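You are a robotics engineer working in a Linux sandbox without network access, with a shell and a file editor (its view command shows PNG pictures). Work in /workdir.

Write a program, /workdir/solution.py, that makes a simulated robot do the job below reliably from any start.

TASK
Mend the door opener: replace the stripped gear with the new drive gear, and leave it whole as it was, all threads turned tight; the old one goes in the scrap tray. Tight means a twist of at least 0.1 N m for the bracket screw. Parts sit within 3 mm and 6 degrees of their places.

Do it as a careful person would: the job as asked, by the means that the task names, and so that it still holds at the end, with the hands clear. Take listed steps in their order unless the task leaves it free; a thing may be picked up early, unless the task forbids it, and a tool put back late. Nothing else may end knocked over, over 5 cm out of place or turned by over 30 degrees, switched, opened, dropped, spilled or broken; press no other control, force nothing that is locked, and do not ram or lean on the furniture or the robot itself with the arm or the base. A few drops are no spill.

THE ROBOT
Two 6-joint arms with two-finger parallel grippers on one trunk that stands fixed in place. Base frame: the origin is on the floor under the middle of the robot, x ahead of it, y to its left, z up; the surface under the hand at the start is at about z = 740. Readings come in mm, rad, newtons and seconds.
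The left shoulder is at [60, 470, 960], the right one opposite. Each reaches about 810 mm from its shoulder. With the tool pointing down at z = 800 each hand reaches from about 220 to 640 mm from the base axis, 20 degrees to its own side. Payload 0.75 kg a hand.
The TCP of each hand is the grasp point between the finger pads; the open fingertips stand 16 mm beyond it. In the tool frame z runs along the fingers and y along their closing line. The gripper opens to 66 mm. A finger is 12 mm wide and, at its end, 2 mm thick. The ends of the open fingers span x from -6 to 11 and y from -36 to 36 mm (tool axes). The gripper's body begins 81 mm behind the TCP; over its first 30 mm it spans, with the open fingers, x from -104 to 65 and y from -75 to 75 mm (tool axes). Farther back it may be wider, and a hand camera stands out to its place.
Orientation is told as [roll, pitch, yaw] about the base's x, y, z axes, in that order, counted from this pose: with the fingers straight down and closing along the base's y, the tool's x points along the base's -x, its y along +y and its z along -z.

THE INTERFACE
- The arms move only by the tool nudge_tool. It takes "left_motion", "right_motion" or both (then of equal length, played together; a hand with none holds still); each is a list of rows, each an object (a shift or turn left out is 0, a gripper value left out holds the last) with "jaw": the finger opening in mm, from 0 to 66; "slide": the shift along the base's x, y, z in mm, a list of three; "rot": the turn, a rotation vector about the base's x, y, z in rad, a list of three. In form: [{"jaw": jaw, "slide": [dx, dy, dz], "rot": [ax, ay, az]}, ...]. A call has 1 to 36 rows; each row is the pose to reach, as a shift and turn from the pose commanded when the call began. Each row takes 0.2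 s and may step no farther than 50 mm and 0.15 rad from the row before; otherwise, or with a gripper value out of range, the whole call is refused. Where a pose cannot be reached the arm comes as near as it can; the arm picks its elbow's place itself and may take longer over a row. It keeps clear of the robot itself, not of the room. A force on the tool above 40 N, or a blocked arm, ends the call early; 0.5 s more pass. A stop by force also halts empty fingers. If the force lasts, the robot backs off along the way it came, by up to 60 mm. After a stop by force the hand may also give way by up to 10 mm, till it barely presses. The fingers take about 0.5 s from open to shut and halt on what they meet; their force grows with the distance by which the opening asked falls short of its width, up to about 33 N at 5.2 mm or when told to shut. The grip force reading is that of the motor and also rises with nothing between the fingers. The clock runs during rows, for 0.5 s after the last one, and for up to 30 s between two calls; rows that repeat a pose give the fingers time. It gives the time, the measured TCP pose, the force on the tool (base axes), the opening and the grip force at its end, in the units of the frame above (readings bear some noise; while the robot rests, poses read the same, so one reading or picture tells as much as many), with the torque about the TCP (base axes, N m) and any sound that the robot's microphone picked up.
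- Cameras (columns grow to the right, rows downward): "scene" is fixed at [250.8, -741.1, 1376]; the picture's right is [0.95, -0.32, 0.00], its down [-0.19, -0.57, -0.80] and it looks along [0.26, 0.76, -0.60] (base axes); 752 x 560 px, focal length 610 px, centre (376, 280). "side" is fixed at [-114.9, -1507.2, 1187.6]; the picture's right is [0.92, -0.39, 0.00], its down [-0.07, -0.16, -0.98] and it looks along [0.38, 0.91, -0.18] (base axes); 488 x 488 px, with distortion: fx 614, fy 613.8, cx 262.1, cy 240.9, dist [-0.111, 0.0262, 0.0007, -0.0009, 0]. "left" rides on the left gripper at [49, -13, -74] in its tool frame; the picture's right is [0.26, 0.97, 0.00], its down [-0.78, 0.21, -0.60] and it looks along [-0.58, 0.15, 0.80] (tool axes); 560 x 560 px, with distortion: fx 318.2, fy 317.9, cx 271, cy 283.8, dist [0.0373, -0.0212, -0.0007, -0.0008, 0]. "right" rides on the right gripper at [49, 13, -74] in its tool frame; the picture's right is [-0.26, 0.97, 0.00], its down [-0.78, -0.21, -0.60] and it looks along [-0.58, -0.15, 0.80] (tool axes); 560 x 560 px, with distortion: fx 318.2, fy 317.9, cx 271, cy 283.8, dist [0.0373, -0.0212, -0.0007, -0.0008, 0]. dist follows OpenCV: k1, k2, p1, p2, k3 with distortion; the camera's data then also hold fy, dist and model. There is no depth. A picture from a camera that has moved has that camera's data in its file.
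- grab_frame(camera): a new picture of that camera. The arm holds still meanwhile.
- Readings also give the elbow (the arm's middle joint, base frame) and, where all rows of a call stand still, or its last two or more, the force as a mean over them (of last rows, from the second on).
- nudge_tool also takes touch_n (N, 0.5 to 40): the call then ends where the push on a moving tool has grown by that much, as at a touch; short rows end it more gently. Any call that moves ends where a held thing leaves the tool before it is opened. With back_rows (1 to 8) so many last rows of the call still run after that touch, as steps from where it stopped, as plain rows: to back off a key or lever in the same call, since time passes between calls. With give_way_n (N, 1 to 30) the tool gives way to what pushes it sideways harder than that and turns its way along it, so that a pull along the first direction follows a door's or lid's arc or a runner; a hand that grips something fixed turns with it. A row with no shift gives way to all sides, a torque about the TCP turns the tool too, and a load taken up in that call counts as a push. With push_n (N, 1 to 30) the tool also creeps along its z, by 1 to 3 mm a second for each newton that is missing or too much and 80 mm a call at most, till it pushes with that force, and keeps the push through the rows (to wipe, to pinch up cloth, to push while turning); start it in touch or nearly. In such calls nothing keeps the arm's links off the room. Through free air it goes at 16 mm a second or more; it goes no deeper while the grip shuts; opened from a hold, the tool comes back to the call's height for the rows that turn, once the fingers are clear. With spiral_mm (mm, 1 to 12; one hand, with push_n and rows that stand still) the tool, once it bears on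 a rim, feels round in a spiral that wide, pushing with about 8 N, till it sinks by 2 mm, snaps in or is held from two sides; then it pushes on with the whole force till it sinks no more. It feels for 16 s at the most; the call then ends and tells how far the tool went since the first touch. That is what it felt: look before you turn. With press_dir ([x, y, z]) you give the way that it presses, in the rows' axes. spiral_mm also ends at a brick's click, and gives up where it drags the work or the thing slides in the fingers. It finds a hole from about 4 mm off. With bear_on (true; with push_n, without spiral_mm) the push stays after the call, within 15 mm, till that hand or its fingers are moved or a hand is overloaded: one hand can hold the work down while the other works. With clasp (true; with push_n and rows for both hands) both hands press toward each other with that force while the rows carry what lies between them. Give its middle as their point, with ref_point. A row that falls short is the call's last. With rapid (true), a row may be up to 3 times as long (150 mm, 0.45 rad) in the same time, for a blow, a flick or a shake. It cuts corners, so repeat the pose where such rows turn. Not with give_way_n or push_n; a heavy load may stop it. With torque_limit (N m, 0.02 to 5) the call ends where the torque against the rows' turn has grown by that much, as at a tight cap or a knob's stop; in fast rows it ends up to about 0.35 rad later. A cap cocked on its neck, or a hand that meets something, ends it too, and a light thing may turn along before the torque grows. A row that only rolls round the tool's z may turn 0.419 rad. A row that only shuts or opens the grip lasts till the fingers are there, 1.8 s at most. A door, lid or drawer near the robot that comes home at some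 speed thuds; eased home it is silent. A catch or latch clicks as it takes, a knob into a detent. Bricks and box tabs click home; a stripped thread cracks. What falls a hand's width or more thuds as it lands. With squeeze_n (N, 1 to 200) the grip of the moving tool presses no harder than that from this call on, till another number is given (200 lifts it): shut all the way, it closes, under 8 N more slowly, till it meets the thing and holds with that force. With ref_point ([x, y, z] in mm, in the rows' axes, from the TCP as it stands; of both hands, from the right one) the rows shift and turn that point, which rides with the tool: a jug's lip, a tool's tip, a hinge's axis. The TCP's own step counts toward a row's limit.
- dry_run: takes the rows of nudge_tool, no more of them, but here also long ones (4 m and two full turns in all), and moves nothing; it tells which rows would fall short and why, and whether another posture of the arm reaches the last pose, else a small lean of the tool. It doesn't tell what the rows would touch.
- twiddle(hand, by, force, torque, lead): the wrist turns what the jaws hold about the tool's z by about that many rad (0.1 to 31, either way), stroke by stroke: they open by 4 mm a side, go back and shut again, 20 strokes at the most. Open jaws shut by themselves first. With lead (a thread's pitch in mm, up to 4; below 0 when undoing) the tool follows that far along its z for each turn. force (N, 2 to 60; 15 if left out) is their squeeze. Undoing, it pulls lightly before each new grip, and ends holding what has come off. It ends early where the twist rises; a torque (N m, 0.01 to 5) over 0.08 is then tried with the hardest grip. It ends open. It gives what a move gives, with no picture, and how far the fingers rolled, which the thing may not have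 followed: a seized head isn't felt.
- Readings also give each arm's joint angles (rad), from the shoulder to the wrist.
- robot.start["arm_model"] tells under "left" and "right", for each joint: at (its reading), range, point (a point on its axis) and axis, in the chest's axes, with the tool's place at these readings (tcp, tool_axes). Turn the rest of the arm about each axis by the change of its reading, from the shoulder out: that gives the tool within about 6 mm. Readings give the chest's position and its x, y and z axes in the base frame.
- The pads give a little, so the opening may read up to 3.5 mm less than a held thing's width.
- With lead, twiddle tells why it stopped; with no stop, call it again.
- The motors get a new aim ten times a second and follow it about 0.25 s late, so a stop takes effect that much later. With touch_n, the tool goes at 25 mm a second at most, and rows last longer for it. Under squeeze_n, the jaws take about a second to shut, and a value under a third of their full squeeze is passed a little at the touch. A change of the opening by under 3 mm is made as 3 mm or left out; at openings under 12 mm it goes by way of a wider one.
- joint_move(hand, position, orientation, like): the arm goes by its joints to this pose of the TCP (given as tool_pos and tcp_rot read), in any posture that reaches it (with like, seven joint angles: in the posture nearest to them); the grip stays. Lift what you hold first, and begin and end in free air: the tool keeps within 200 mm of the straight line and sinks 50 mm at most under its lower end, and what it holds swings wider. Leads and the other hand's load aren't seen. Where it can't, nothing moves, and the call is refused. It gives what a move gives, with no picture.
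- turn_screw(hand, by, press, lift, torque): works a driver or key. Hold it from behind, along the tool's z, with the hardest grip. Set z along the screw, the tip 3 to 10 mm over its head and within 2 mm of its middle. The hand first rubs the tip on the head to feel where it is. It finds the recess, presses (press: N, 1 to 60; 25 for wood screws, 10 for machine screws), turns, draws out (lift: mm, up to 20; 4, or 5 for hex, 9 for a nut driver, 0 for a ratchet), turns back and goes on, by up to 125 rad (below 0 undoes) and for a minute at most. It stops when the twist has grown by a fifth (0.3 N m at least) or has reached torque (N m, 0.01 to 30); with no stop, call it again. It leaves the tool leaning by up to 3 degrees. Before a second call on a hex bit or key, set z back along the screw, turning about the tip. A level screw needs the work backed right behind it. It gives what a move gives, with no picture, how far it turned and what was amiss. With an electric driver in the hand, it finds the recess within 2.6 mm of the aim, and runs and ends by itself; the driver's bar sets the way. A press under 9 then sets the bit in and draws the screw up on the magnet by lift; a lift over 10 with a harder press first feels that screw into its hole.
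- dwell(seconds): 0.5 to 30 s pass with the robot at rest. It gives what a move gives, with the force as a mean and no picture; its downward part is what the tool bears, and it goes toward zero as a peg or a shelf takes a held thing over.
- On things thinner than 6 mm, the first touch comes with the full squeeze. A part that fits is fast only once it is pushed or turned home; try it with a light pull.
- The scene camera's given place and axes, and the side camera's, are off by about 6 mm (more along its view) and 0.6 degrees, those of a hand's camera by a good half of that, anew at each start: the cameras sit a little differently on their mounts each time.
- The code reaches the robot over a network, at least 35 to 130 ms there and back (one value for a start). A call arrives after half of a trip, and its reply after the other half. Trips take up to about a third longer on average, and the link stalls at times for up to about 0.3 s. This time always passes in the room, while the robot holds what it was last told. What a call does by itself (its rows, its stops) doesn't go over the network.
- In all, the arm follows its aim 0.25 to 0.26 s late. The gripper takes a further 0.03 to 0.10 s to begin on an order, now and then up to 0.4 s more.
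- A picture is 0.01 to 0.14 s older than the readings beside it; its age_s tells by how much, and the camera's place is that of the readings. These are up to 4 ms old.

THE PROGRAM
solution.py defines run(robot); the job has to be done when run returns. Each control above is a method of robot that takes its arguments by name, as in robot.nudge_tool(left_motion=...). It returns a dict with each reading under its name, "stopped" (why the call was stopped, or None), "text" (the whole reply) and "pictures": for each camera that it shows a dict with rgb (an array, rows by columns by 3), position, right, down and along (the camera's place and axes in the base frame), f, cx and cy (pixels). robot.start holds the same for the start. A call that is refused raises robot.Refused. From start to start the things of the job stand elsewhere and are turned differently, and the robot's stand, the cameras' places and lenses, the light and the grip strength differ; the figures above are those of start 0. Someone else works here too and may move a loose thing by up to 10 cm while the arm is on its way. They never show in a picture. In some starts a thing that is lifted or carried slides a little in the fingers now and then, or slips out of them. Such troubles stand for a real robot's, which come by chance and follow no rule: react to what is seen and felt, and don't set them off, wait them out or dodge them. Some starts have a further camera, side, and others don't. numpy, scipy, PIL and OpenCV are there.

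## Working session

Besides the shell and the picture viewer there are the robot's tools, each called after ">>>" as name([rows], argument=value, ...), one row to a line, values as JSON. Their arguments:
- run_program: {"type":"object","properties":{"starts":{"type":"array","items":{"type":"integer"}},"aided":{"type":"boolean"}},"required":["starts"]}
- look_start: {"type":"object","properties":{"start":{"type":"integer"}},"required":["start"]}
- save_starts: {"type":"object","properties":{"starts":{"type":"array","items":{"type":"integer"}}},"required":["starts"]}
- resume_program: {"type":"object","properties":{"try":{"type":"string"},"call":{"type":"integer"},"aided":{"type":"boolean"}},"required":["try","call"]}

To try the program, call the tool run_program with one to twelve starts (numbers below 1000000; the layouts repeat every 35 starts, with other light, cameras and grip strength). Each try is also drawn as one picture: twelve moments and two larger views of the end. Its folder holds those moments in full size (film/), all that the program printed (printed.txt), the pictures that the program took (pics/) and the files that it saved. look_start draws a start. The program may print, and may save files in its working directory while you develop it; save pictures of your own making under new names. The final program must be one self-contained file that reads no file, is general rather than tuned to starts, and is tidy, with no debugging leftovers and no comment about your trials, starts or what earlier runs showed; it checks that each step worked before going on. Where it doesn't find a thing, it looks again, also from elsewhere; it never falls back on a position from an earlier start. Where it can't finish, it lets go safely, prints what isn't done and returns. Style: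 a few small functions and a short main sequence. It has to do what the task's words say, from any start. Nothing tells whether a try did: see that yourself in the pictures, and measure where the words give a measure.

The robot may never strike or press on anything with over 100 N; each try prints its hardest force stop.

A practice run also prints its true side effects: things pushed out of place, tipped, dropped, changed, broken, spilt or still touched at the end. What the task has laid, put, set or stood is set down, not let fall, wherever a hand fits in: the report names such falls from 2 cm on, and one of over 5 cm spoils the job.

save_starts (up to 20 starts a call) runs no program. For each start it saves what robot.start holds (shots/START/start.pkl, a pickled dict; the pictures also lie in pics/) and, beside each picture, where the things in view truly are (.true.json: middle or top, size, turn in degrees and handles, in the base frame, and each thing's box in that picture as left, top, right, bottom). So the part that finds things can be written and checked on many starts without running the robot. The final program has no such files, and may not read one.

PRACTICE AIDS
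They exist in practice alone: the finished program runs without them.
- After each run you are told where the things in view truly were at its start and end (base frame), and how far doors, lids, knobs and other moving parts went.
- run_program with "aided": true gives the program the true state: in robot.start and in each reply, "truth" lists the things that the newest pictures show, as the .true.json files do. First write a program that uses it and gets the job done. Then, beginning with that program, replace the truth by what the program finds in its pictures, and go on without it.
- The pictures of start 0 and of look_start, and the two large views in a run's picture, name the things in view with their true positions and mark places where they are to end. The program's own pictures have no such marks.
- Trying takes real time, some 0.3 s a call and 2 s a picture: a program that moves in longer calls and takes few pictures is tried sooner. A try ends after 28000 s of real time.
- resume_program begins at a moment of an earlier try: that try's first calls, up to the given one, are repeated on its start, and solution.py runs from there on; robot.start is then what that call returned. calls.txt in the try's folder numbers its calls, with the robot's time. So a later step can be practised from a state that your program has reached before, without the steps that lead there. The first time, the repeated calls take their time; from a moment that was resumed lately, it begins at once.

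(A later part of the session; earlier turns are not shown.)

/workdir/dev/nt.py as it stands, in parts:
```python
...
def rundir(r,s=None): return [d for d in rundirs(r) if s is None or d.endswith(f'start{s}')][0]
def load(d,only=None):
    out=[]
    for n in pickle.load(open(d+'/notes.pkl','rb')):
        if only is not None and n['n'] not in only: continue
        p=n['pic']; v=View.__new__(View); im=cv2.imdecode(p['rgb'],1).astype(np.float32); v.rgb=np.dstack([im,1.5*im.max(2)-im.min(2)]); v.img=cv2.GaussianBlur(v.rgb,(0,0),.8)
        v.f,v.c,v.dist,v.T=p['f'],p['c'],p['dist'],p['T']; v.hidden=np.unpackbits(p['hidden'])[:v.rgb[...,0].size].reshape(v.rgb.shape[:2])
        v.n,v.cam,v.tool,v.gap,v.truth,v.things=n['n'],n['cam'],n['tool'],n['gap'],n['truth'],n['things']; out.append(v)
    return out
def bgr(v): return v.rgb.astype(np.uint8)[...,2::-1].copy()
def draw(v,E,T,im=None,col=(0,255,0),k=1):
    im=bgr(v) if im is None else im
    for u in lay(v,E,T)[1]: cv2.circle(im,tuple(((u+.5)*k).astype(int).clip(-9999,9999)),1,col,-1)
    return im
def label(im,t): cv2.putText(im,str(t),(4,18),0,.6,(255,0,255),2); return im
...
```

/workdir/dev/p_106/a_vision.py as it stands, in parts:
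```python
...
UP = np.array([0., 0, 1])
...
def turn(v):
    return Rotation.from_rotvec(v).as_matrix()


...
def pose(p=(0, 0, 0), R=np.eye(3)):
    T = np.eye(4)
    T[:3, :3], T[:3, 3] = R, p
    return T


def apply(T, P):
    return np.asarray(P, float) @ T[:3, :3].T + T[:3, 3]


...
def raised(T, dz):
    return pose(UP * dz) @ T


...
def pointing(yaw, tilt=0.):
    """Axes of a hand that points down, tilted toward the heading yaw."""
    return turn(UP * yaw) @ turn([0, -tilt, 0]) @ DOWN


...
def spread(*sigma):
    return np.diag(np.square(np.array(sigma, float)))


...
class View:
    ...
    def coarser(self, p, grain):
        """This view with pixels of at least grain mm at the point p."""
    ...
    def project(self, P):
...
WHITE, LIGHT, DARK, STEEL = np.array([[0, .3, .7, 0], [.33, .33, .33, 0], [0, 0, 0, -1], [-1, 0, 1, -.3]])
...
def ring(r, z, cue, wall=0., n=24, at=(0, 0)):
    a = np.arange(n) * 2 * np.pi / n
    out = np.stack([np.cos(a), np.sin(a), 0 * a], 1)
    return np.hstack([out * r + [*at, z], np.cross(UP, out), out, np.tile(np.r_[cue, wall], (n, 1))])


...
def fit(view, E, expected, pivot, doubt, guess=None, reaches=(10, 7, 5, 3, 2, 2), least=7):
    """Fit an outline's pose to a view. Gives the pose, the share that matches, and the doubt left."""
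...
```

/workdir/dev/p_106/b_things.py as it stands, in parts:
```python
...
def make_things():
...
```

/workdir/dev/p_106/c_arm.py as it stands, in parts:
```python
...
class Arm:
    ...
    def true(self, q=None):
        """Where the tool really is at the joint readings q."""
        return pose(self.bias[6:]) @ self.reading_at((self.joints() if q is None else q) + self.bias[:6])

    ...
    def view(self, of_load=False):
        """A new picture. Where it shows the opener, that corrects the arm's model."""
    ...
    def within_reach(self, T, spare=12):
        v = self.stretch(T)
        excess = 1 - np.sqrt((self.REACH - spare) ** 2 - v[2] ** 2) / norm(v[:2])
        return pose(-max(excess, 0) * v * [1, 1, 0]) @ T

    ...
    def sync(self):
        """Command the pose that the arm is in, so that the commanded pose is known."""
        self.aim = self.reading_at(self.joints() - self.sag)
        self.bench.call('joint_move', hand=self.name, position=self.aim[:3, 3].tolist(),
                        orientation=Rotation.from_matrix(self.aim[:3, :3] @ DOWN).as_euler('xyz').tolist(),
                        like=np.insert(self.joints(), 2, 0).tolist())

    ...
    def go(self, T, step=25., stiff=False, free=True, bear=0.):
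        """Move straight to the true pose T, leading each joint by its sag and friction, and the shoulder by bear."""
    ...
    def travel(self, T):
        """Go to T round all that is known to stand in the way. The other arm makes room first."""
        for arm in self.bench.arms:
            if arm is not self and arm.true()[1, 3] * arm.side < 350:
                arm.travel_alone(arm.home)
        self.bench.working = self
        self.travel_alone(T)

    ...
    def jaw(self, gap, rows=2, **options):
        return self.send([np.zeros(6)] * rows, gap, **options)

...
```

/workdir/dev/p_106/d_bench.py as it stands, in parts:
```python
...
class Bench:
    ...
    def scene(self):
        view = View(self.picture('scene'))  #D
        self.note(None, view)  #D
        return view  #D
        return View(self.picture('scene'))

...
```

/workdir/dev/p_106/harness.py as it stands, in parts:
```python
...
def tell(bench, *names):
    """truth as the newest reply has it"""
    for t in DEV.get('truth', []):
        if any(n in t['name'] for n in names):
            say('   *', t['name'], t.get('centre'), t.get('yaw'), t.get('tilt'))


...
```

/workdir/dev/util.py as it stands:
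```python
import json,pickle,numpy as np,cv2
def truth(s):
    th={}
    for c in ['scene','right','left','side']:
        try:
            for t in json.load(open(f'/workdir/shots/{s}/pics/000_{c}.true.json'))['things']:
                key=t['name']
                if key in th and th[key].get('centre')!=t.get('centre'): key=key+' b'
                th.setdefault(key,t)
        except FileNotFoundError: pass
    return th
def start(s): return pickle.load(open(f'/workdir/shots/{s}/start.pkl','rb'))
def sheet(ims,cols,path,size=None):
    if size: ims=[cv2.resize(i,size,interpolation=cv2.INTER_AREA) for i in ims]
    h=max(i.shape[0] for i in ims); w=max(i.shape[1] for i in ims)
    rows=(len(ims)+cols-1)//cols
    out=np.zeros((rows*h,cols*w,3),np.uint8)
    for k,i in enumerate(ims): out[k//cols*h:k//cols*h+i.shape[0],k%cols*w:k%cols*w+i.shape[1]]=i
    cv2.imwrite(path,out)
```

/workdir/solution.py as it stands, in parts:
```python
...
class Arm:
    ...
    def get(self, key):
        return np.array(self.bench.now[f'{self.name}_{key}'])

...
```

View /workdir/dev/a.png

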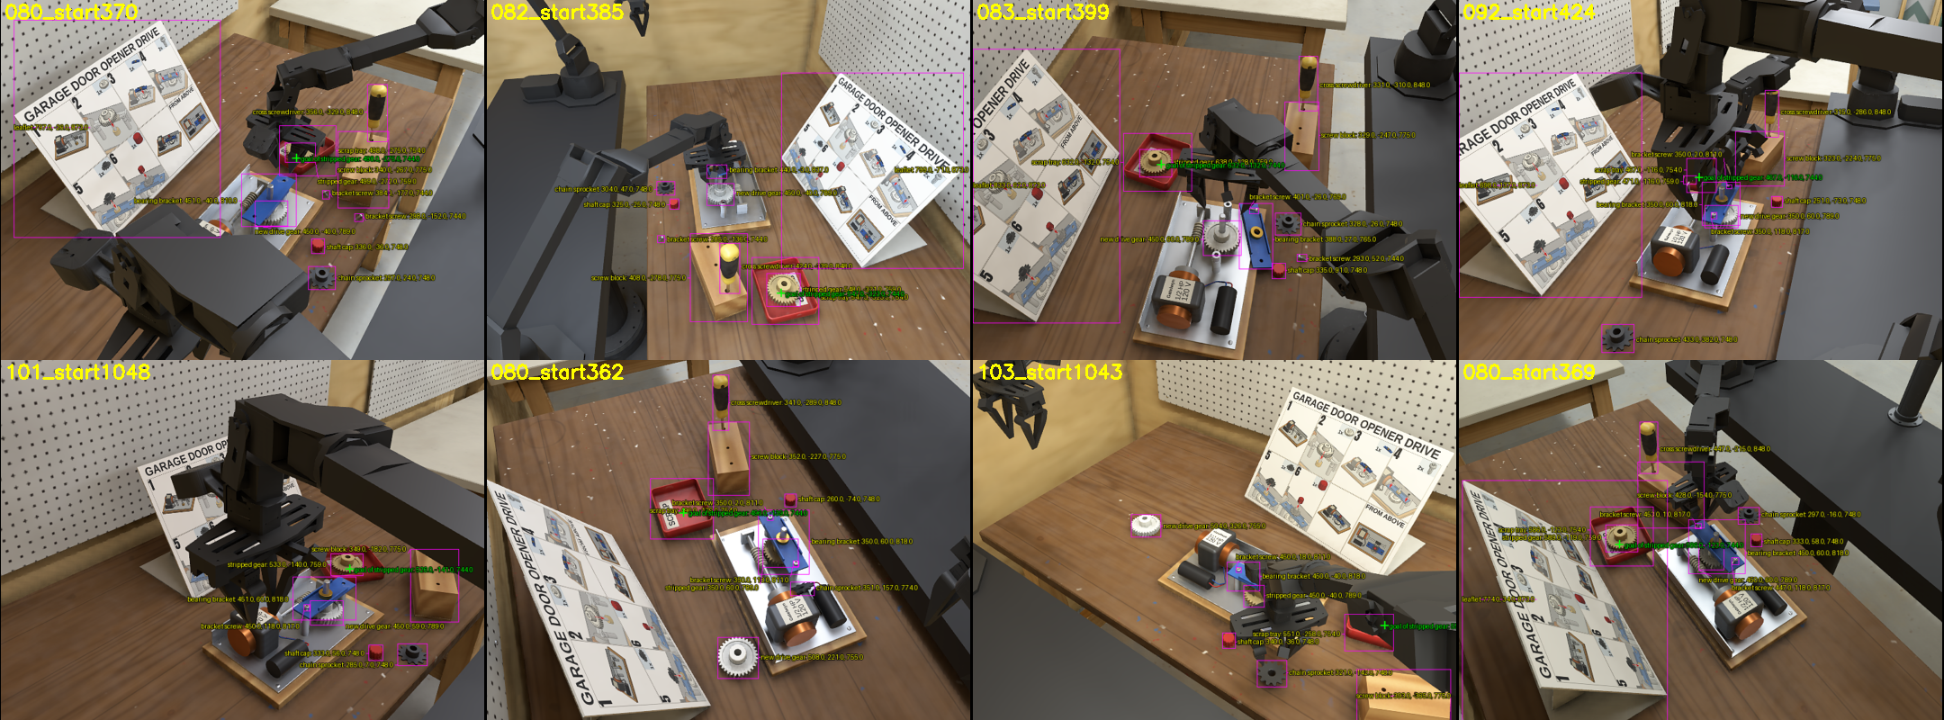

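```bash
cd /workdir/dev; cat p/harness.py; cat mp.py; cat v2.py; cat p/z_run.py; cat ed.py
```

```text
# ---- development harness
import zlib, base64, pickle, traceback, time
np.set_printoptions(precision=2, suppress=True, linewidth=220)
DEV = {}


def say(*a):
    a = ['%4d %5.0f' % (DEV['n'], DEV['bench'].now['clock']), *[('%.2f' % x if isinstance(x, float) else x) for x in a]]
    print(*a, file=open('say.txt', 'a'))
    if str(a[1]).startswith(('## end', '## FAIL')):
        print(*a)


def tell(bench, *names):
    """truth as the newest reply has it"""
    for t in DEV.get('truth', []):
        if any(n in t['name'] for n in names):
            say('   *', t['name'], t.get('centre'), t.get('yaw'), t.get('tilt'))


def run(robot):
    import copy
    states, log, notes = {}, [], []
    DEV['n'] = 0

    def keep(step):
        b = DEV['bench']
        robot_, b.robot = b.robot, None
        now, b.now = b.now, {k: v for k, v in b.now.items() if k not in ('pictures', 'truth', 'text', 'arm_model')}
        if step >= 0 or DEV['n'] not in states:
            states[DEV['n']] = zlib.compress(pickle.dumps((step, DEV['n'], dump(b))))
        b.robot, b.now = robot_, now

    def dump(b):
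        things = {k: {a: getattr(t, a) for a in ('T', 'held', 'grip', 'places', 'misses', 'fell', 'askew', 'collar') if hasattr(t, a)} for k, t in b.things.items()}
        arms = [{k: v for k, v in a.__dict__.items() if k not in ('bench', 'load', 'picture')} for a in b.arms]
        loads = [[k for k, t in b.things.items() if t is a.load] for a in b.arms]
        return things, arms, loads, np.packbits(b.table), b.now

    plain = Bench.call

    def call(self, name, **kw):
        keep(-1)
        DEV['n'] += 1
        reply = plain(self, name, **kw)
        if 'truth' in reply:
            DEV['truth'] = reply['truth']
        log.append((DEV['n'], name, kw, {k: v for k, v in reply.items() if k != 'pictures'}))
        return reply

    def note(self, arm, view):
        pic = dict(rgb=cv2.imencode('.png', view.rgb[..., :3].astype(np.uint8))[1], f=view.f, c=view.c, dist=view.dist, T=view.T,
                   hidden=np.packbits(view.hidden))
        notes.append(dict(n=DEV['n'], cam=arm.name if arm else 'scene', pic=pic, tool=arm.true() if arm else None,
                          gap=arm.get('finger_gap') if arm else None, truth=DEV.get('truth'),
                          things={k: (t.T, t.held) for k, t in self.things.items()}))
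    Bench.call, Bench.note = call, note
    plain_send = Arm.send
    rng = np.random.default_rng([int(abs(robot.start['left_tool_pos'][0]) * 10), int(abs(robot.start['right_tool_pos'][1]) * 10), DROP[3] if DROP else 0])
    DEV['rows'] = rng.integers(DROP[1], DROP[2]) if DROP else 1e9

    def send(self, steps, jaw=None, **options):
        if self.load and DROP and DEV.get('step') == DROP[0] and DEV['rows'] >= 0 and self.true()[2, 3] > DROP[4]:
            k = DEV['rows']
            DEV['rows'] -= len(steps)
            if DEV['rows'] < 0:
                steps = (list(steps) + [steps[-1]] * 3)[:k + 3]
                rows = [dict(slide=d[:3].tolist(), rot=d[3:].tolist(), **({'jaw': self.load.width + 4} if i >= k else {})) for i, d in enumerate(steps)]
                self.bench.call('nudge_tool', **{self.name + '_motion': rows})
                self.bench.call('nudge_tool', **{self.name + '_motion': [dict(jaw=0)] * 3})
                self.sync()
                self.bench.picture('scene')
                say('DROPPED', self.load.name, 'at', self.true()[:3, 3] - self.bench.opener.T[:3, 3], [(t['name'], (t['centre'] - self.bench.opener.T[:3, 3]).round(), t.get('tilt')) for t in DEV.get('truth', []) if self.load.name.split()[-1] in t['name'] and t.get('centre')])
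                self.bench.scene()
                return False
        return plain_send(self, steps, jaw, **options)
    Arm.send = send
    first = 0
    if STATE:
        first, DEV['n'], (things, arms, loads, table, now) = pickle.loads(zlib.decompress(base64.b64decode(STATE)))
        init, Arm.__init__ = Arm.__init__, lambda self, bench, name: None
        bench = Bench(robot)
        for k, d in things.items():
            bench.things[k].__dict__.update(d)
        for a, d, load in zip(bench.arms, arms, loads):
            a.__dict__.update(d, bench=bench, load=bench.things[load[0]] if load else None)
        bench.table = np.unpackbits(table)[:bench.table.size].reshape(bench.table.shape).astype(bool)
        if 'left_tool_pos' not in bench.now:
            bench.now = now
    else:
        bench = Bench(robot)
    DEV['bench'] = bench
    k = first
    try:
        steps = plan(bench)
        for k, (text, action, *args) in enumerate(steps):
            if 0 <= first <= k < LAST and (not ONLY or k in ONLY):
                DEV['step'] = k
                keep(k)
                say('##', k, text)
                t0 = time.process_time()
                attempt(bench, action, *args)
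        k = min(LAST, len(steps))
        if first >= 0: keep(k)
        say('## end', k, 'cpu', time.process_time())
        if 'extra' in globals():
            extra(bench)
    except Exception:
        print(traceback.format_exc().splitlines()[-1]); say(traceback.format_exc())
        say('## FAILED in', k)
    finally:
        pickle.dump(log, open('log.pkl', 'wb'))
        pickle.dump(notes, open('notes.pkl', 'wb'))
        pickle.dump(states, open('states.pkl', 'wb'))
"""mp.py [last=N] [from=RUN:START:STEP|cCALL] [x=extra] [final] [only=0,1,2] [drop=STEP,ROWMIN,ROWMAX,SEED,ZMIN]"""
import zlib,sys,pickle,base64,glob,re
o=dict(a.split('=') if '=' in a else (a,1) for a in sys.argv[1:]); state=None
src='\n\n'.join(open(f).read().rstrip('\n')+'\n' for f in sorted(glob.glob('/workdir/dev/p/[a-y]_*.py')))
if 'final' in o:
    src=''.join(l for l in src.splitlines(True) if not l.rstrip().endswith('#D'))+'\n\n'+open('/workdir/dev/p/z_run.py').read()
else:
    if 'from' in o:
        r,st,k=o['from'].split(':'); d=glob.glob(f'/workdir/runs/{int(r):03d}_start{st}')[0]
        n,s=[(n,s) for n,s in pickle.load(open(d+'/states.pkl','rb')).items() if (n==int(k[1:]) if k[0]=='c' else pickle.loads(zlib.decompress(s))[0]==int(k))][0]
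        state=base64.b64encode(s if k[0]!='c' and 'step' not in o else zlib.compress(pickle.dumps((int(o.get('step',-1)),*pickle.loads(zlib.decompress(s))[1:])))).decode(); print('resume',d.split('/')[-1],'call',n)
    if 'x' in o: src+='\n\n'+open(f"/workdir/dev/{o['x']}.py").read()
    src+=open('/workdir/dev/p/harness.py').read()+f"\nSTATE = {state!r}\nLAST = {o.get('last',99)}\nONLY = [{o.get('only','')}]\nDROP = [{o.get('drop','')}]\n"
open(o.get('out','/workdir/solution.py'),'w').write(src); compile(src,'s','exec')
"""v2.py run:start:call ... whole pictures with all known outlines"""
from nt import *
ims=[]; th=make_things(); cache={}
for a in sys.argv[1:]:
    r,s,n=map(int,a.split(':')); d=rundir(r,s)
    cache[d]=load(d,range(n,n+12))
    v=[v for v in cache[d] if v.n>=n][0]; im=bgr(v)
    for k,(T,held) in v.things.items():
        if T is None and held is not None and v.tool is not None: T=v.tool@held
        if T is not None and th[k].edges is not None: draw(v,th[k].edges[::2],T,im,(0,255,0) if k!='opener' else (255,255,0))
    ims.append(label(cv2.resize(im,(480,480*im.shape[0]//im.shape[1]),interpolation=cv2.INTER_AREA),f'{s}:{v.n}'))
sheet(ims,min(len(ims),4),'/workdir/dev/a.png')
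def run(robot):
    bench = Bench(robot)
    steps = plan(bench)
    for done, (_, action, *arguments) in enumerate(steps):
        try:
            attempt(bench, action, *arguments)
        except Failed as trouble:
            print(f'Stopped: {trouble}. Not done:', ', '.join(text for text, *_ in steps[done:]))
            return give_up(bench)
    print('The new gear is in, and the opener is whole again.')
def sub(f,a,b,n=1):
    f='/workdir/dev/p/'+f.replace('.py','')+'.py'; s=open(f).read(); assert s.count(a)==n,(f,a,s.count(a)); open(f,'w').write(s.replace(a,b))
```

```bash
cd /workdir/dev; python3 mp.py last=8; cat nt.py; cat p/f_carry.py | grep -n "#D"
```

```text
import pickle,glob,sys
exec(''.join(open(f).read()+'\n' for f in sorted(glob.glob('/workdir/dev/p/[a-y]_*.py'))))
from util import sheet,truth,start
np.set_printoptions(precision=2,suppress=True,linewidth=220)
def say(*a): pass
def rundirs(r): return sorted(glob.glob(f'/workdir/runs/{r:03d}_*'))
def rundir(r,s=None): return [d for d in rundirs(r) if s is None or d.endswith(f'start{s}')][0]
def load(d,only=None):
    out=[]
    for n in pickle.load(open(d+'/notes.pkl','rb')):
        if only is not None and n['n'] not in only: continue
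        p=n['pic']; v=View.__new__(View); im=cv2.imdecode(p['rgb'],1).astype(np.float32); v.rgb=np.dstack([im,1.5*im.max(2)-im.min(2)]); v.img=cv2.GaussianBlur(v.rgb,(0,0),.8)
        v.f,v.c,v.dist,v.T=p['f'],p['c'],p['dist'],p['T']; v.hidden=np.unpackbits(p['hidden'])[:v.rgb[...,0].size].reshape(v.rgb.shape[:2])
        v.n,v.cam,v.tool,v.gap,v.truth,v.things=n['n'],n['cam'],n['tool'],n['gap'],n['truth'],n['things']; out.append(v)
    return out
def bgr(v): return v.rgb.astype(np.uint8)[...,2::-1].copy()
def draw(v,E,T,im=None,col=(0,255,0),k=1):
    im=bgr(v) if im is None else im
    for u in lay(v,E,T)[1]: cv2.circle(im,tuple(((u+.5)*k).astype(int).clip(-9999,9999)),1,col,-1)
    return im
def label(im,t): cv2.putText(im,str(t),(4,18),0,.6,(255,0,255),2); return im
def top(v,c,z,half,px=400,step=10):
    g=np.linspace(-half,half,px); X,Y=np.meshgrid(g,-g); P=np.stack([X+c[0],Y+c[1],0*X+z],-1); u=v.project(P).astype(np.float32)
    im=cv2.remap(v.rgb,u[...,0],u[...,1],cv2.INTER_CUBIC).clip(0,255).astype(np.uint8)[...,2::-1].copy()
    for a in np.arange(-(half//step)*step,half,step):
        for b in np.arange(-(half//step)*step,half,step):
            cv2.circle(im,(int((a+half)/2/half*(px-1)+.5),int((b+half)/2/half*(px-1)+.5)),2 if a==0 or b==0 else 1,(0,255,0),-1)
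    return im
import zlib
def benches(d):
    """per call: a bench with its state"""
    for n,s in sorted(pickle.load(open(d+'/states.pkl','rb')).items()):
        _,_,(things,arms,loads,table,now)=pickle.loads(zlib.decompress(s))
        b=Bench.__new__(Bench); b.things=make_things(); b.__dict__.update(b.things); b.now=now; b.arms=[]
        for k,dd in things.items(): b.things[k].__dict__.update(dd)
        for dd,l in zip(arms,loads):
            a=Arm.__new__(Arm); a.__dict__.update(dd,bench=b,load=b.things[l[0]] if l else None); b.arms.append(a)
        b.left,b.right=b.arms; b.table=np.unpackbits(table)[:MAP[...,0].size].reshape(MAP.shape[:2]).astype(bool)
        yield n,b
9:    say('aslant', part.name, T[:3, 3], np.degrees(lean(T)), good)  #D
20:        say('spot on shaft', part.name, gap_to(part.T, T)[:3], np.degrees(gap_to(part.T, T)[3:]), good); tell(bench, part.name)  #D
23:    say('spot', part.name, gap_to(part.T, T)[:3], np.degrees(gap_to(part.T, T)[3:]), good); tell(bench, part.name)  #D
57:    say('pinched', part.name, gap_to(start @ grip, arm.true())[:3], arm.get('finger_gap'), arm.get('ft_force'))  #D
78:    T, good = best if best[1] else (tool @ part.held, 0.)  #D
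79:    say('in hand', part.name, gap_to(part.held, inv(tool) @ T)[:3], np.degrees(gap_to(part.held, inv(tool) @ T)[3:]), good, 'at', T[:3, 3], arm.get('finger_gap')); tell(arm.bench, part.name)  #D
97:    say('peek', (inv(above) @ arm.true())[:3, 3], fault(arm.true()))  #D
145:    say('pressed', gap_to(hand, arm.true())[:3], arm.get('ft_force')); tell(arm.bench, part.name)  #D
```

>>> run_program(starts=[1080], aided=true)

```text
start 1080: the program ran to its end; ended at 681 s after 433 calls; force stops 0; side effects: none; picture: runs/108_start1080/film.png
truly, at the start (base frame, mm): new drive gear middle [554.0, 169.0, 755.0], turned -107.0 degrees; bearing bracket middle [400.0, -40.0, 818.0], turned -90.0 degrees; chain sprocket middle [400.0, -40.0, 833.0], turned -90.0 degrees; bracket screw middle [400.0, 18.0, 811.0], turned -90.0 degrees; bracket screw middle [400.0, -98.0, 811.0], turned -90.0 degrees; shaft cap middle [400.0, -40.0, 851.0], turned -90.0 degrees; stripped gear middle [400.0, -40.0, 789.0], turned -90.0 degrees; scrap tray inside top [527.0, -282.0, 744.0], turned -5.0 degrees; cross screwdriver middle [383.0, -379.0, 848.0], turned -74.0 degrees; screw block middle [346.0, -329.0, 775.0], turned -56.0 degrees
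truly, at the end (base frame, mm): new drive gear middle [400.0, -40.0, 789.0], turned -71.0 degrees; bearing bracket middle [251.0, 23.0, 763.0], turned -113.0 degrees; chain sprocket middle [250.0, 22.0, 748.0], turned -75.0 degrees; bracket screw middle [275.0, 76.0, 756.0], turned -163.0 degrees; bracket screw middle [228.0, -30.0, 756.0], turned -63.0 degrees; shaft cap middle [284.0, -38.0, 748.0], turned -80.0 degrees; stripped gear middle [530.0, -278.0, 759.0], turned -159.0 degrees; scrap tray inside top [527.0, -282.0, 744.0], turned -5.0 degrees; cross screwdriver middle [383.0, -379.0, 848.0], turned -74.0 degrees; scrap tray middle [527.0, -282.0, 754.0], turned -95.0 degrees; screw block middle [346.0, -329.0, 775.0], turned -56.0 degrees; leaflet middle [763.0, 17.0, 873.0], turned -89.0 degrees
 433   681 ## end 8 cpu 21.89
```

```bash
cd /workdir/dev; python3 sm.py 108; sed -n '/## 7/,$p' ../runs/108_start1080/say.txt | cut -c1-200 | head -60
cat > x_replay.py <<'E'
def run(robot):
    s = robot.start
    print({k: s[k] for k in s if k.startswith('left_') or k in ('stopped', 'heard')}); print(s.get('text', '')[:600])
    for t in s.get('truth', []):
        if 'gear' in t['name']: print(t)
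E
cp x_replay.py ../solution.py
```

```text
108_start1080 ## end 8 rocks  sweeps 0
 380   598 ## 7 fit the new gear
 380   598 choose new gear left cost 47.46 tilt 20.05 [574. 167. 740.] -1.16 19 [421. -41. 774.] -0.00 11
 381   600   route right [ 556. -276.  814.] [array([ 441., -332.,  973.]), array([ 416., -344.,  997.])] [ 300. -400. 1060.]
 384   606   route left [ 296.  401. 1065.] [array([555., 185., 838.]), array([574., 169., 820.])] [574. 169. 812.]
 389   614   locate left [-0.4   2.79 -0.47] [ 0.03 -0.02  0.11] 0.79 [0.57 0.49 0.65]
 389   614 spot new gear [1.59 3.49 0.84] [-0.13  0.11  0.  ] 0.82
 394   621 pinched new gear [ 1.07 -0.25  0.31] 28.2 [ 8.2 -2.4  1. ]
 395   623    ease [ -0.    -0.15 -23.18] [ 9.8 -4.7 -4.2]
 396   625    ease [ -1.4    0.49 -13.71] [ 2.7 -2.3 -4.9]
 397   626    ease [-1.05  0.05 -3.7 ] [ 1.4 -1.2 -3.5]
 397   626   route left [575. 172. 803.] [array([575., 172., 835.]), array([563., 156., 875.]), array([539., 123., 891.]), array([438., -16., 918.]), array([426., -32., 918.]), array([420., -40., 914.
 406   638   locate left [-0.8  -1.75  0.68] [-0.29 -0.05  0.1 ] 0.98 [0.38 0.66 0.51]
 406   638 in hand new gear [0.15 0.08 0.68] [ 0.02 -0.16 -0.01] 0.82 at [420.75 -43.72 876.03] 28.2
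 407   640     land [-0.27  0.02 20.76]
 408   641     land [ 0.46  0.   21.06]
 409   642     land [-0.34  0.28 20.07]
 410   643     land [-0.14  0.41 17.54]
 411   644     land [-0.61  0.92 12.34]
 412   645     land [-0.33  0.83 10.03]
 413   647     land [-0.51  0.69  4.98]
 414   648     land [-0.12  0.65  3.  ]
 415   649     land [0.23 0.31 2.47]
 416   651     landed [ 0.8  -0.49 -0.43] [-1.8  1.8  1.3] 8
 417   656    seek [ 0.8  -0.74 44.22] [ 2.9 -4.3  3.8]  it sank and bears again, or is held from two sides; the comm None
 419   660    seek [ 0.97 -0.88 38.  ] [ 3.1 -4.2  3.5]  it sank and bears again, or is held from two sides; the comm None
 421   663    seek [ 1.04 -0.75 29.94] [-0.2 -0.3  1. ]  it sank and bears again, or is held from two sides; the comm None
 423   671    seek [ 1.03 -0.53  2.71] [ 2.1 -2.3  2.6]  it sank and bears again, or is held from two sides; the comm None
 429   676 pressed [ 1.25 -1.08 -0.39] [-5.6  7.1  8.4]
 433   681   locate left [ 0.16 -0.31  0.07] [-0.02 -0.06 -0.08] 0.91 [0.25 0.27 0.25]
 433   681 spot on shaft new gear [-0.67  0.04 -0.22] [-0.  -0.1  0. ] 0.79
 433   681 ## end 8 cpu 21.89
```

>>> resume_program(try="107_start1080", call=400, aided=true)

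```text
start 1080: the program ran to its end; ended at 627 s after 0 calls; force stops 0; side effects: none; picture: runs/109_start1080/film.png
truly, at the start (base frame, mm): new drive gear middle [554.0, 169.0, 755.0], turned -107.0 degrees; bearing bracket middle [400.0, -40.0, 818.0], turned -90.0 degrees; chain sprocket middle [400.0, -40.0, 833.0], turned -90.0 degrees; bracket screw middle [400.0, 18.0, 811.0], turned -90.0 degrees; bracket screw middle [400.0, -98.0, 811.0], turned -90.0 degrees; shaft cap middle [400.0, -40.0, 851.0], turned -90.0 degrees; stripped gear middle [400.0, -40.0, 789.0], turned -90.0 degrees; scrap tray inside top [527.0, -282.0, 744.0], turned -5.0 degrees; cross screwdriver middle [383.0, -379.0, 848.0], turned -74.0 degrees; screw block middle [346.0, -329.0, 775.0], turned -56.0 degrees
truly, at the end (base frame, mm): new drive gear middle [474.0, -13.0, 792.0], turned 82.0 degrees; bearing bracket middle [252.0, 35.0, 763.0], turned -113.0 degrees; chain sprocket middle [249.0, 35.0, 748.0], turned -74.0 degrees; bracket screw middle [276.0, 89.0, 756.0], turned -132.0 degrees; bracket screw middle [229.0, -18.0, 756.0], turned -89.0 degrees; shaft cap middle [284.0, -37.0, 748.0], turned -81.0 degrees; stripped gear middle [530.0, -276.0, 759.0], turned -159.0 degrees; scrap tray inside top [527.0, -282.0, 744.0], turned -5.0 degrees; cross screwdriver middle [383.0, -379.0, 848.0], turned -74.0 degrees; screw block middle [346.0, -329.0, 775.0], turned -56.0 degrees; leaflet middle [763.0, 17.0, 873.0], turned -89.0 degrees; scrap tray middle [527.0, -282.0, 754.0], turned -95.0 degrees
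{'stopped': 'stopped in row 6 (left hand): the held thing left the tool; the commanded pose is now the measured one', 'left_tool_pos': [451.3, 37.5, 896.5], 'left_tcp_rot': [0.026, -0.305, -1.209], 'left_ft_force': [2.3, -4.2, 1.0], 'left_moment': [0.09, 0.15, -0.04], 'left_finger_gap': 0.0, 'left_gripper_force': 20.0, 'left_joint angles': [0.803, 0.675, 0.0, 1.129, 0.11, 1.047, -0.445], 'left_elbow': [222.8, 300.9, 1157.1]}
clock: 626.8
left_tool_pos: [451.3, 37.5, 896.5]
left_tcp_rot: [0.026, -0.305, -1.209]
left_ft_force: [2.3, -4.2, 1.0]
left_moment: [0.09, 0.15, -0.04]
left_finger_gap: 0.0
left_gripper_force: 20.0
left_joint angles: [0.803, 0.675, 0.0, 1.129, 0.11, 1.047, -0.445]
left_elbow: [222.8, 300.9, 1157.1]
right_tool_pos: [273.0, -402.1, 1065.4]
right_tcp_rot: [0.002, 0.021, -0.068]
right_ft_force: [0.8, 0.6, 1.5]
right_moment: [-0.03, 0.15, -0.02]
right_finger_gap: 48.0
right_gripper_force: 0.0
right_joint angles: [0.3, -0.435, 0.0, 1.979, 0.009, 1.616, 0.368]
right_elbow: [-8.9, -491.0, 1256.9]
left
{'name': 'new drive gear', 'centre': [474.0, -13.0, 792.0], 'size': [71.0, 71.0, 30.0], 'yaw': 82.0, 'tilt': 37, 'foot_top_z': [752.0, 833.0]}
{'name': 'stripped gear', 'centre': [530.0, -276.0, 759.0], 'size': [71.0, 71.0, 30.0], 'yaw': -159.0, 'tilt': 0, 'foot_top_z': [744.0, 774.0]}
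```

```bash
cd /workdir/dev; cat > x_fall.py <<'E'
def extra(bench):
    arm = bench.working = bench.left
    arm.sync()
    arm.load = None
    arm.jaw(64)
    arm.go(raised(arm.true(), 25), free=False)
    for p in ((-50, 0, 290), (20, 50, 250), (20, 0, 200), (60, 100, 200), (0, 100, 200), (60, 20, 150)):
        arm.travel(arm.within_reach(pose(apply(bench.opener.T, p), pointing(0))))
        arm.view()
        tell(bench, 'new')
    arm.travel(arm.home)
    bench.scene()
E
python3 mp.py from=108:1080:c397 x=x_fall
```

```text
resume 108_start1080 call 397
```

>>> resume_program(try="107_start1080", call=400, aided=true)

```text
start 1080: the program ran to its end; ended at 657 s after 24 calls; force stops 0; side effects: none; picture: runs/110_start1080/film.png
truly, at the start (base frame, mm): new drive gear middle [554.0, 169.0, 755.0], turned -107.0 degrees; bearing bracket middle [400.0, -40.0, 818.0], turned -90.0 degrees; chain sprocket middle [400.0, -40.0, 833.0], turned -90.0 degrees; bracket screw middle [400.0, 18.0, 811.0], turned -90.0 degrees; bracket screw middle [400.0, -98.0, 811.0], turned -90.0 degrees; shaft cap middle [400.0, -40.0, 851.0], turned -90.0 degrees; stripped gear middle [400.0, -40.0, 789.0], turned -90.0 degrees; scrap tray inside top [527.0, -282.0, 744.0], turned -5.0 degrees; cross screwdriver middle [383.0, -379.0, 848.0], turned -74.0 degrees; screw block middle [346.0, -329.0, 775.0], turned -56.0 degrees
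truly, at the end (base frame, mm): new drive gear middle [474.0, -13.0, 792.0], turned 82.0 degrees; bearing bracket middle [252.0, 35.0, 763.0], turned -113.0 degrees; chain sprocket middle [249.0, 35.0, 748.0], turned -74.0 degrees; bracket screw middle [276.0, 89.0, 756.0], turned -132.0 degrees; bracket screw middle [229.0, -18.0, 756.0], turned -89.0 degrees; shaft cap middle [284.0, -37.0, 748.0], turned -81.0 degrees; stripped gear middle [530.0, -276.0, 759.0], turned -159.0 degrees; scrap tray inside top [527.0, -282.0, 744.0], turned -5.0 degrees; cross screwdriver middle [383.0, -379.0, 848.0], turned -74.0 degrees; screw block middle [346.0, -329.0, 775.0], turned -56.0 degrees; scrap tray middle [527.0, -282.0, 754.0], turned -95.0 degrees
 397   627 ## end 17 cpu 0.42
```

```bash
cd /workdir/dev; grep -v route ../runs/110_start1080/say.txt | cut -c1-150 | head -20; python3 - <<'E'
from nt import *
vs=load(rundir(110))
sheet([label(cv2.resize(bgr(v),(480,480)),v.n) for v in vs],4,'a.png')
E
```

```text
 397   627 ## end 17 cpu 0.42
 403   636   locate left [ 0.17 -0.5   0.32] [-0.19  0.01  0.06] 0.92 [0.68 0.72 0.41]
 403   636    * new drive gear [474.0, -13.0, 792.0] 82.00 37
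 406   639   locate left [-0.42 -0.26 -0.25] [0.03 0.02 0.01] 0.88 [0.53 0.56 0.25]
 406   639    * new drive gear [474.0, -13.0, 792.0] 82.00 37
 409   642   locate left [ 0.15 -0.08  0.12] [-0.04 -0.01 -0.07] 0.96 [0.36 0.4  0.2 ]
 409   642    * new drive gear [474.0, -13.0, 792.0] 82.00 37
 412   645   locate left [-0.23 -0.31 -0.  ] [-0.01 -0.01 -0.01] 0.66 [0.48 0.43 0.48]
 412   645    * new drive gear [474.0, -13.0, 792.0] 82.00 37
 415   648   locate left [ 0.34  0.29 -0.19] [0.03 0.   0.02] 0.82 [0.41 0.45 0.27]
 415   648    * new drive gear [474.0, -13.0, 792.0] 82.00 37
 418   651   locate left [-0.66 -0.28 -0.3 ] [0.02 0.06 0.02] 0.79 [0.31 0.38 0.31]
 418   651    * new drive gear [474.0, -13.0, 792.0] 82.00 37
```

View /workdir/dev/a.png

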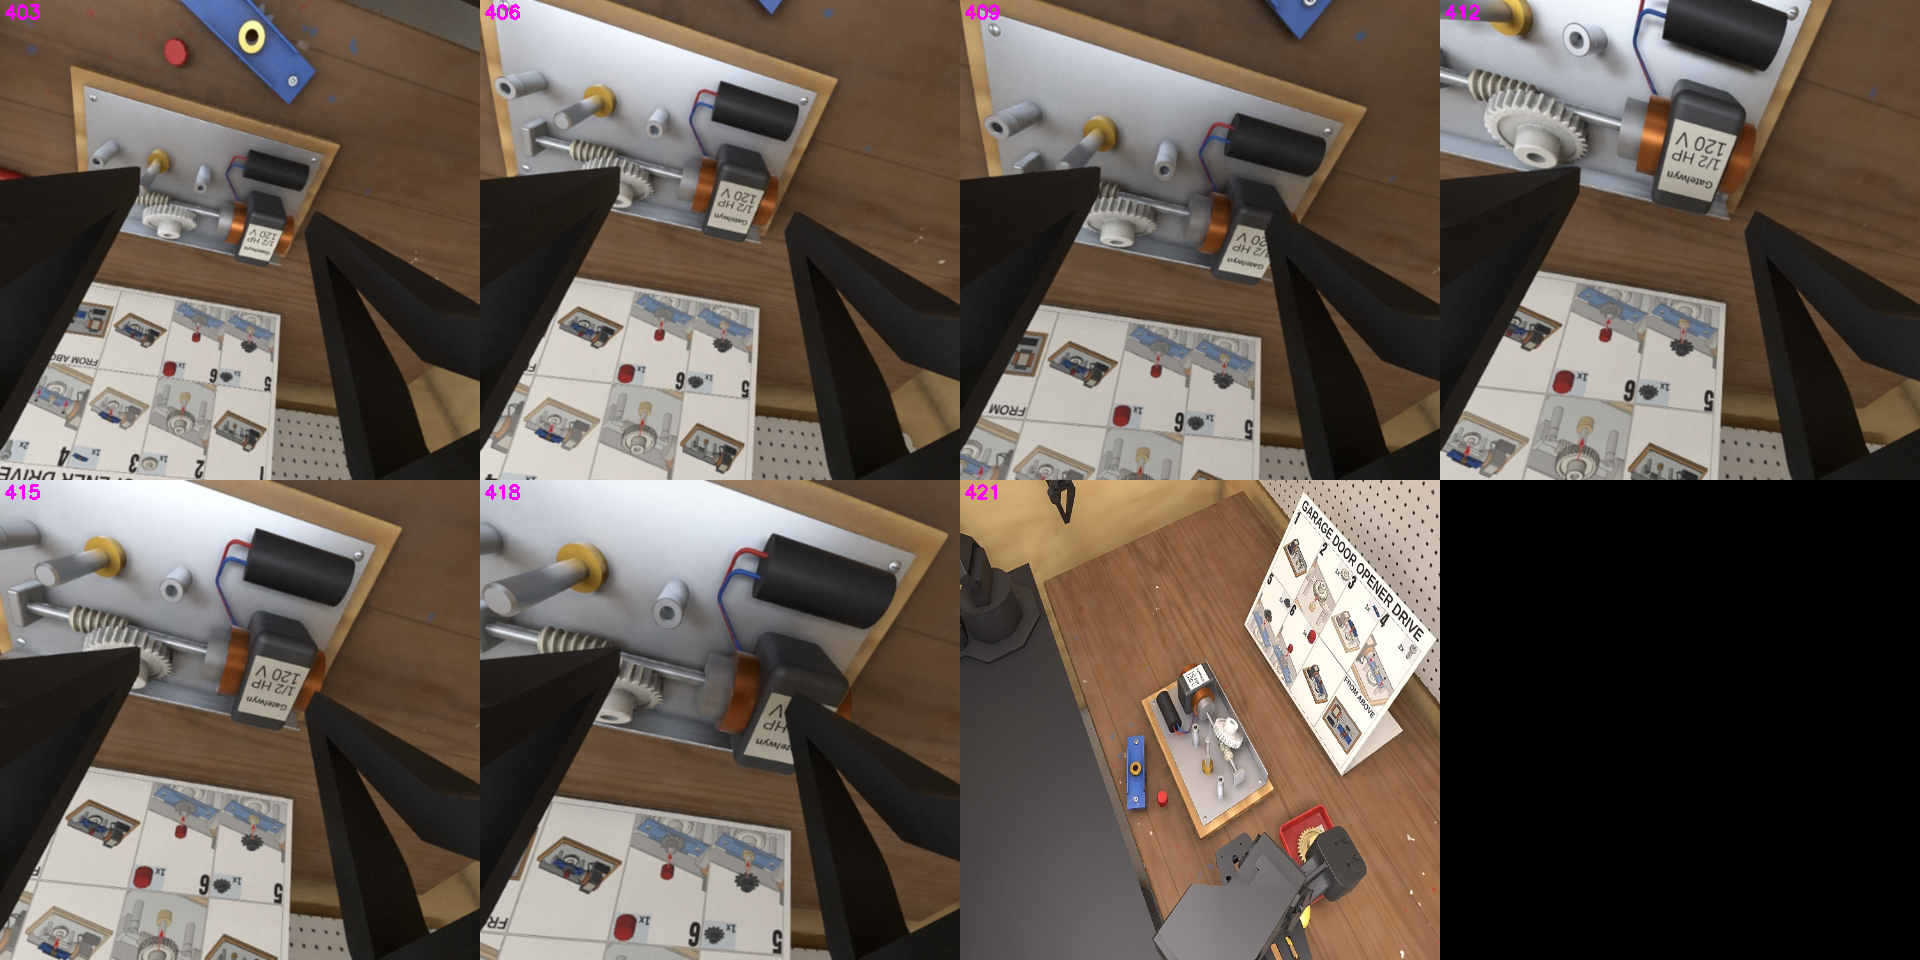

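```bash
cd /workdir/dev; cat > u1.py <<'E'
from nt import *
import time
vs=load(rundir(110)); g=make_things()['new']
bore=ring(6.3,30,-LIGHT,n=12)
hub=ring(14.0,30,LIGHT,n=24)
outl={'edges':(g.edges,1.5),'detail':g.detail,'d+hub':(np.vstack([g.detail[0],hub]),.6)}
ims=[]
for v in vs:
    im=bgr(v); res=[]
    for name,(E,grain) in outl.items():
        best=(None,0)
        for a in np.arange(-.6,.7,.3):
            R=turn(turn(UP*a)@[0,.645,0]); T=pose(np.array([474,-13,792])-15*R[:,2],R)
            f=fit(v.coarser(T[:3,3],grain),E,T,apply(T,UP*15),spread(3,3,3,.1,.1,.1),None,(5,3,2,2))
            if f[1]>best[1]: best=f
        T=best[0]
        res.append(f'{name} {best[1]:.2f} {apply(T,UP*15)} {T[:3,2]}' if T is not None else name+' -')
    print(v.n,*res,sep=' | ')
    if T is not None: draw(v,E,T,im)
    u=v.project(np.array([474,-13,792.])).astype(int); x,y=np.clip(u-100,0,360)
    ims.append(cv2.resize(im[y:y+200,x:x+200],(480,480),interpolation=cv2.INTER_CUBIC))
sheet(ims,4,'a.png')
E
python3 u1.py
```

```text
403 | edges 0.32 [473.07 -12.1  791.33] [ 0.56 -0.34  0.76] | detail 0.31 [473.3  -13.28 791.5 ] [0.49 0.34 0.81] | d+hub 0.31 [472.62 -12.96 791.35] [0.45 0.39 0.81]
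406 | edges 0.31 [474.2  -12.26 791.92] [ 0.52 -0.33  0.79] | detail 0.39 [472.97 -13.98 792.1 ] [ 0.46 -0.27  0.85] | d+hub 0.39 [472.97 -13.98 792.1 ] [ 0.46 -0.27  0.85]
409 | edges 0.35 [473.94 -13.04 792.  ] [ 0.5  -0.36  0.79] | detail 0.30 [473.08 -13.64 791.52] [0.5  0.35 0.79] | d+hub 0.23 [473.35 -14.19 791.63] [ 0.61 -0.16  0.77]
412 | edges 0.30 [473.11 -12.06 791.06] [0.56 0.15 0.81] | detail 0.31 [474.75 -12.55 792.15] [0.6  0.03 0.8 ] | d+hub 0.22 [474.72 -12.54 792.12] [0.6  0.02 0.8 ]
415 | edges 0.20 [474.18 -11.79 791.57] [0.49 0.33 0.81] | detail 0.36 [473.08 -13.02 791.73] [ 0.55 -0.2   0.81] | d+hub 0.36 [473.08 -13.02 791.73] [ 0.55 -0.2   0.81]
418 | edges 0.24 [473.43 -14.39 792.24] [ 0.6  -0.16  0.78] | detail 0.37 [473.89 -13.48 792.02] [0.58 0.   0.82] | d+hub 0.40 [474.01 -13.67 792.19] [ 0.59 -0.    0.81]
421 | edges 0.30 [471.83 -12.73 791.35] [0.48 0.35 0.81] | detail 0.40 [471.2  -12.49 791.22] [ 0.56 -0.18  0.81] | d+hub 0.37 [471.79 -12.   791.72] [ 0.46 -0.35  0.81]
```

View /workdir/dev/a.png

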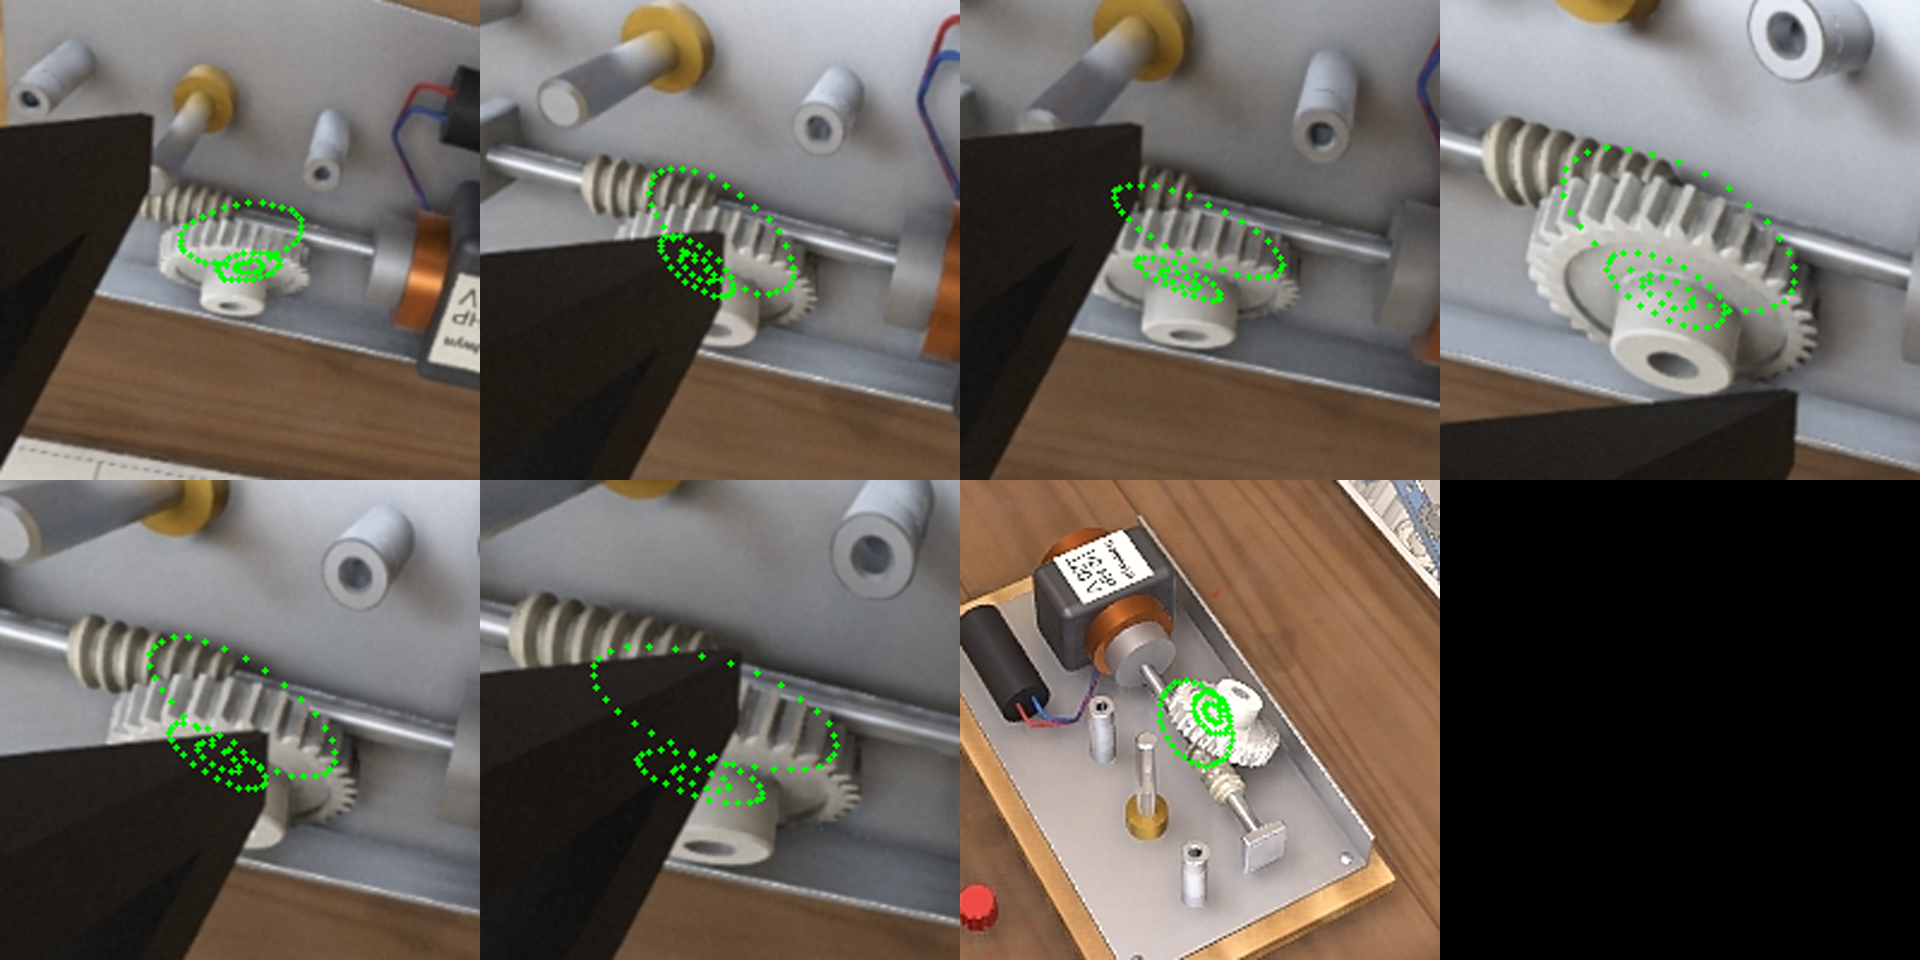

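```bash
cd /workdir/dev; sed -i 's/np.array(\[474,-13,792\])-15/C-15/; s/np.array(\[474,-13,792.\])/C/; s/^ims=\[\]/ims=[]; C=apply(vs[0].things["opener"][0],(74,27,52))/' u1.py; python3 u1.py
```

```text
403 | edges 0.63 [494.99 -14.26 792.43] [0.52 0.18 0.84] | detail 0.56 [494.79 -14.03 791.77] [0.58 0.18 0.79] | d+hub 0.63 [494.78 -13.84 791.77] [0.56 0.18 0.81]
406 | edges 0.54 [495.03 -14.   792.16] [0.51 0.29 0.81] | detail 0.60 [493.99 -14.62 791.59] [0.59 0.02 0.81] | d+hub 0.60 [494.91 -13.52 791.93] [0.55 0.16 0.82]
409 | edges 0.47 [495.47 -13.75 792.39] [0.5  0.2  0.84] | detail 0.60 [494.93 -13.72 791.9 ] [0.56 0.15 0.81] | d+hub 0.59 [494.82 -13.45 791.63] [0.55 0.16 0.82]
412 | edges 0.64 [494.03 -14.3  792.89] [0.56 0.22 0.8 ] | detail 0.81 [495.28 -14.09 791.76] [0.58 0.14 0.8 ] | d+hub 0.66 [495.26 -14.15 791.6 ] [0.58 0.15 0.8 ]
415 | edges 0.61 [494.75 -14.01 792.1 ] [0.57 0.19 0.8 ] | detail 0.76 [495.79 -13.83 792.44] [0.57 0.16 0.81] | d+hub 0.63 [495.2  -13.45 791.94] [0.56 0.17 0.81]
418 | edges 0.50 [494.79 -14.66 791.97] [0.56 0.14 0.82] | detail 0.74 [495.02 -13.82 791.99] [0.56 0.15 0.82] | d+hub 0.68 [494.86 -13.26 791.48] [0.56 0.16 0.81]
421 | edges 0.85 [493.07 -14.29 791.15] [0.6  0.12 0.79] | detail 0.61 [492.69 -14.57 790.89] [0.59 0.16 0.79] | d+hub 0.61 [493.16 -14.56 791.13] [0.56 0.14 0.82]
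```

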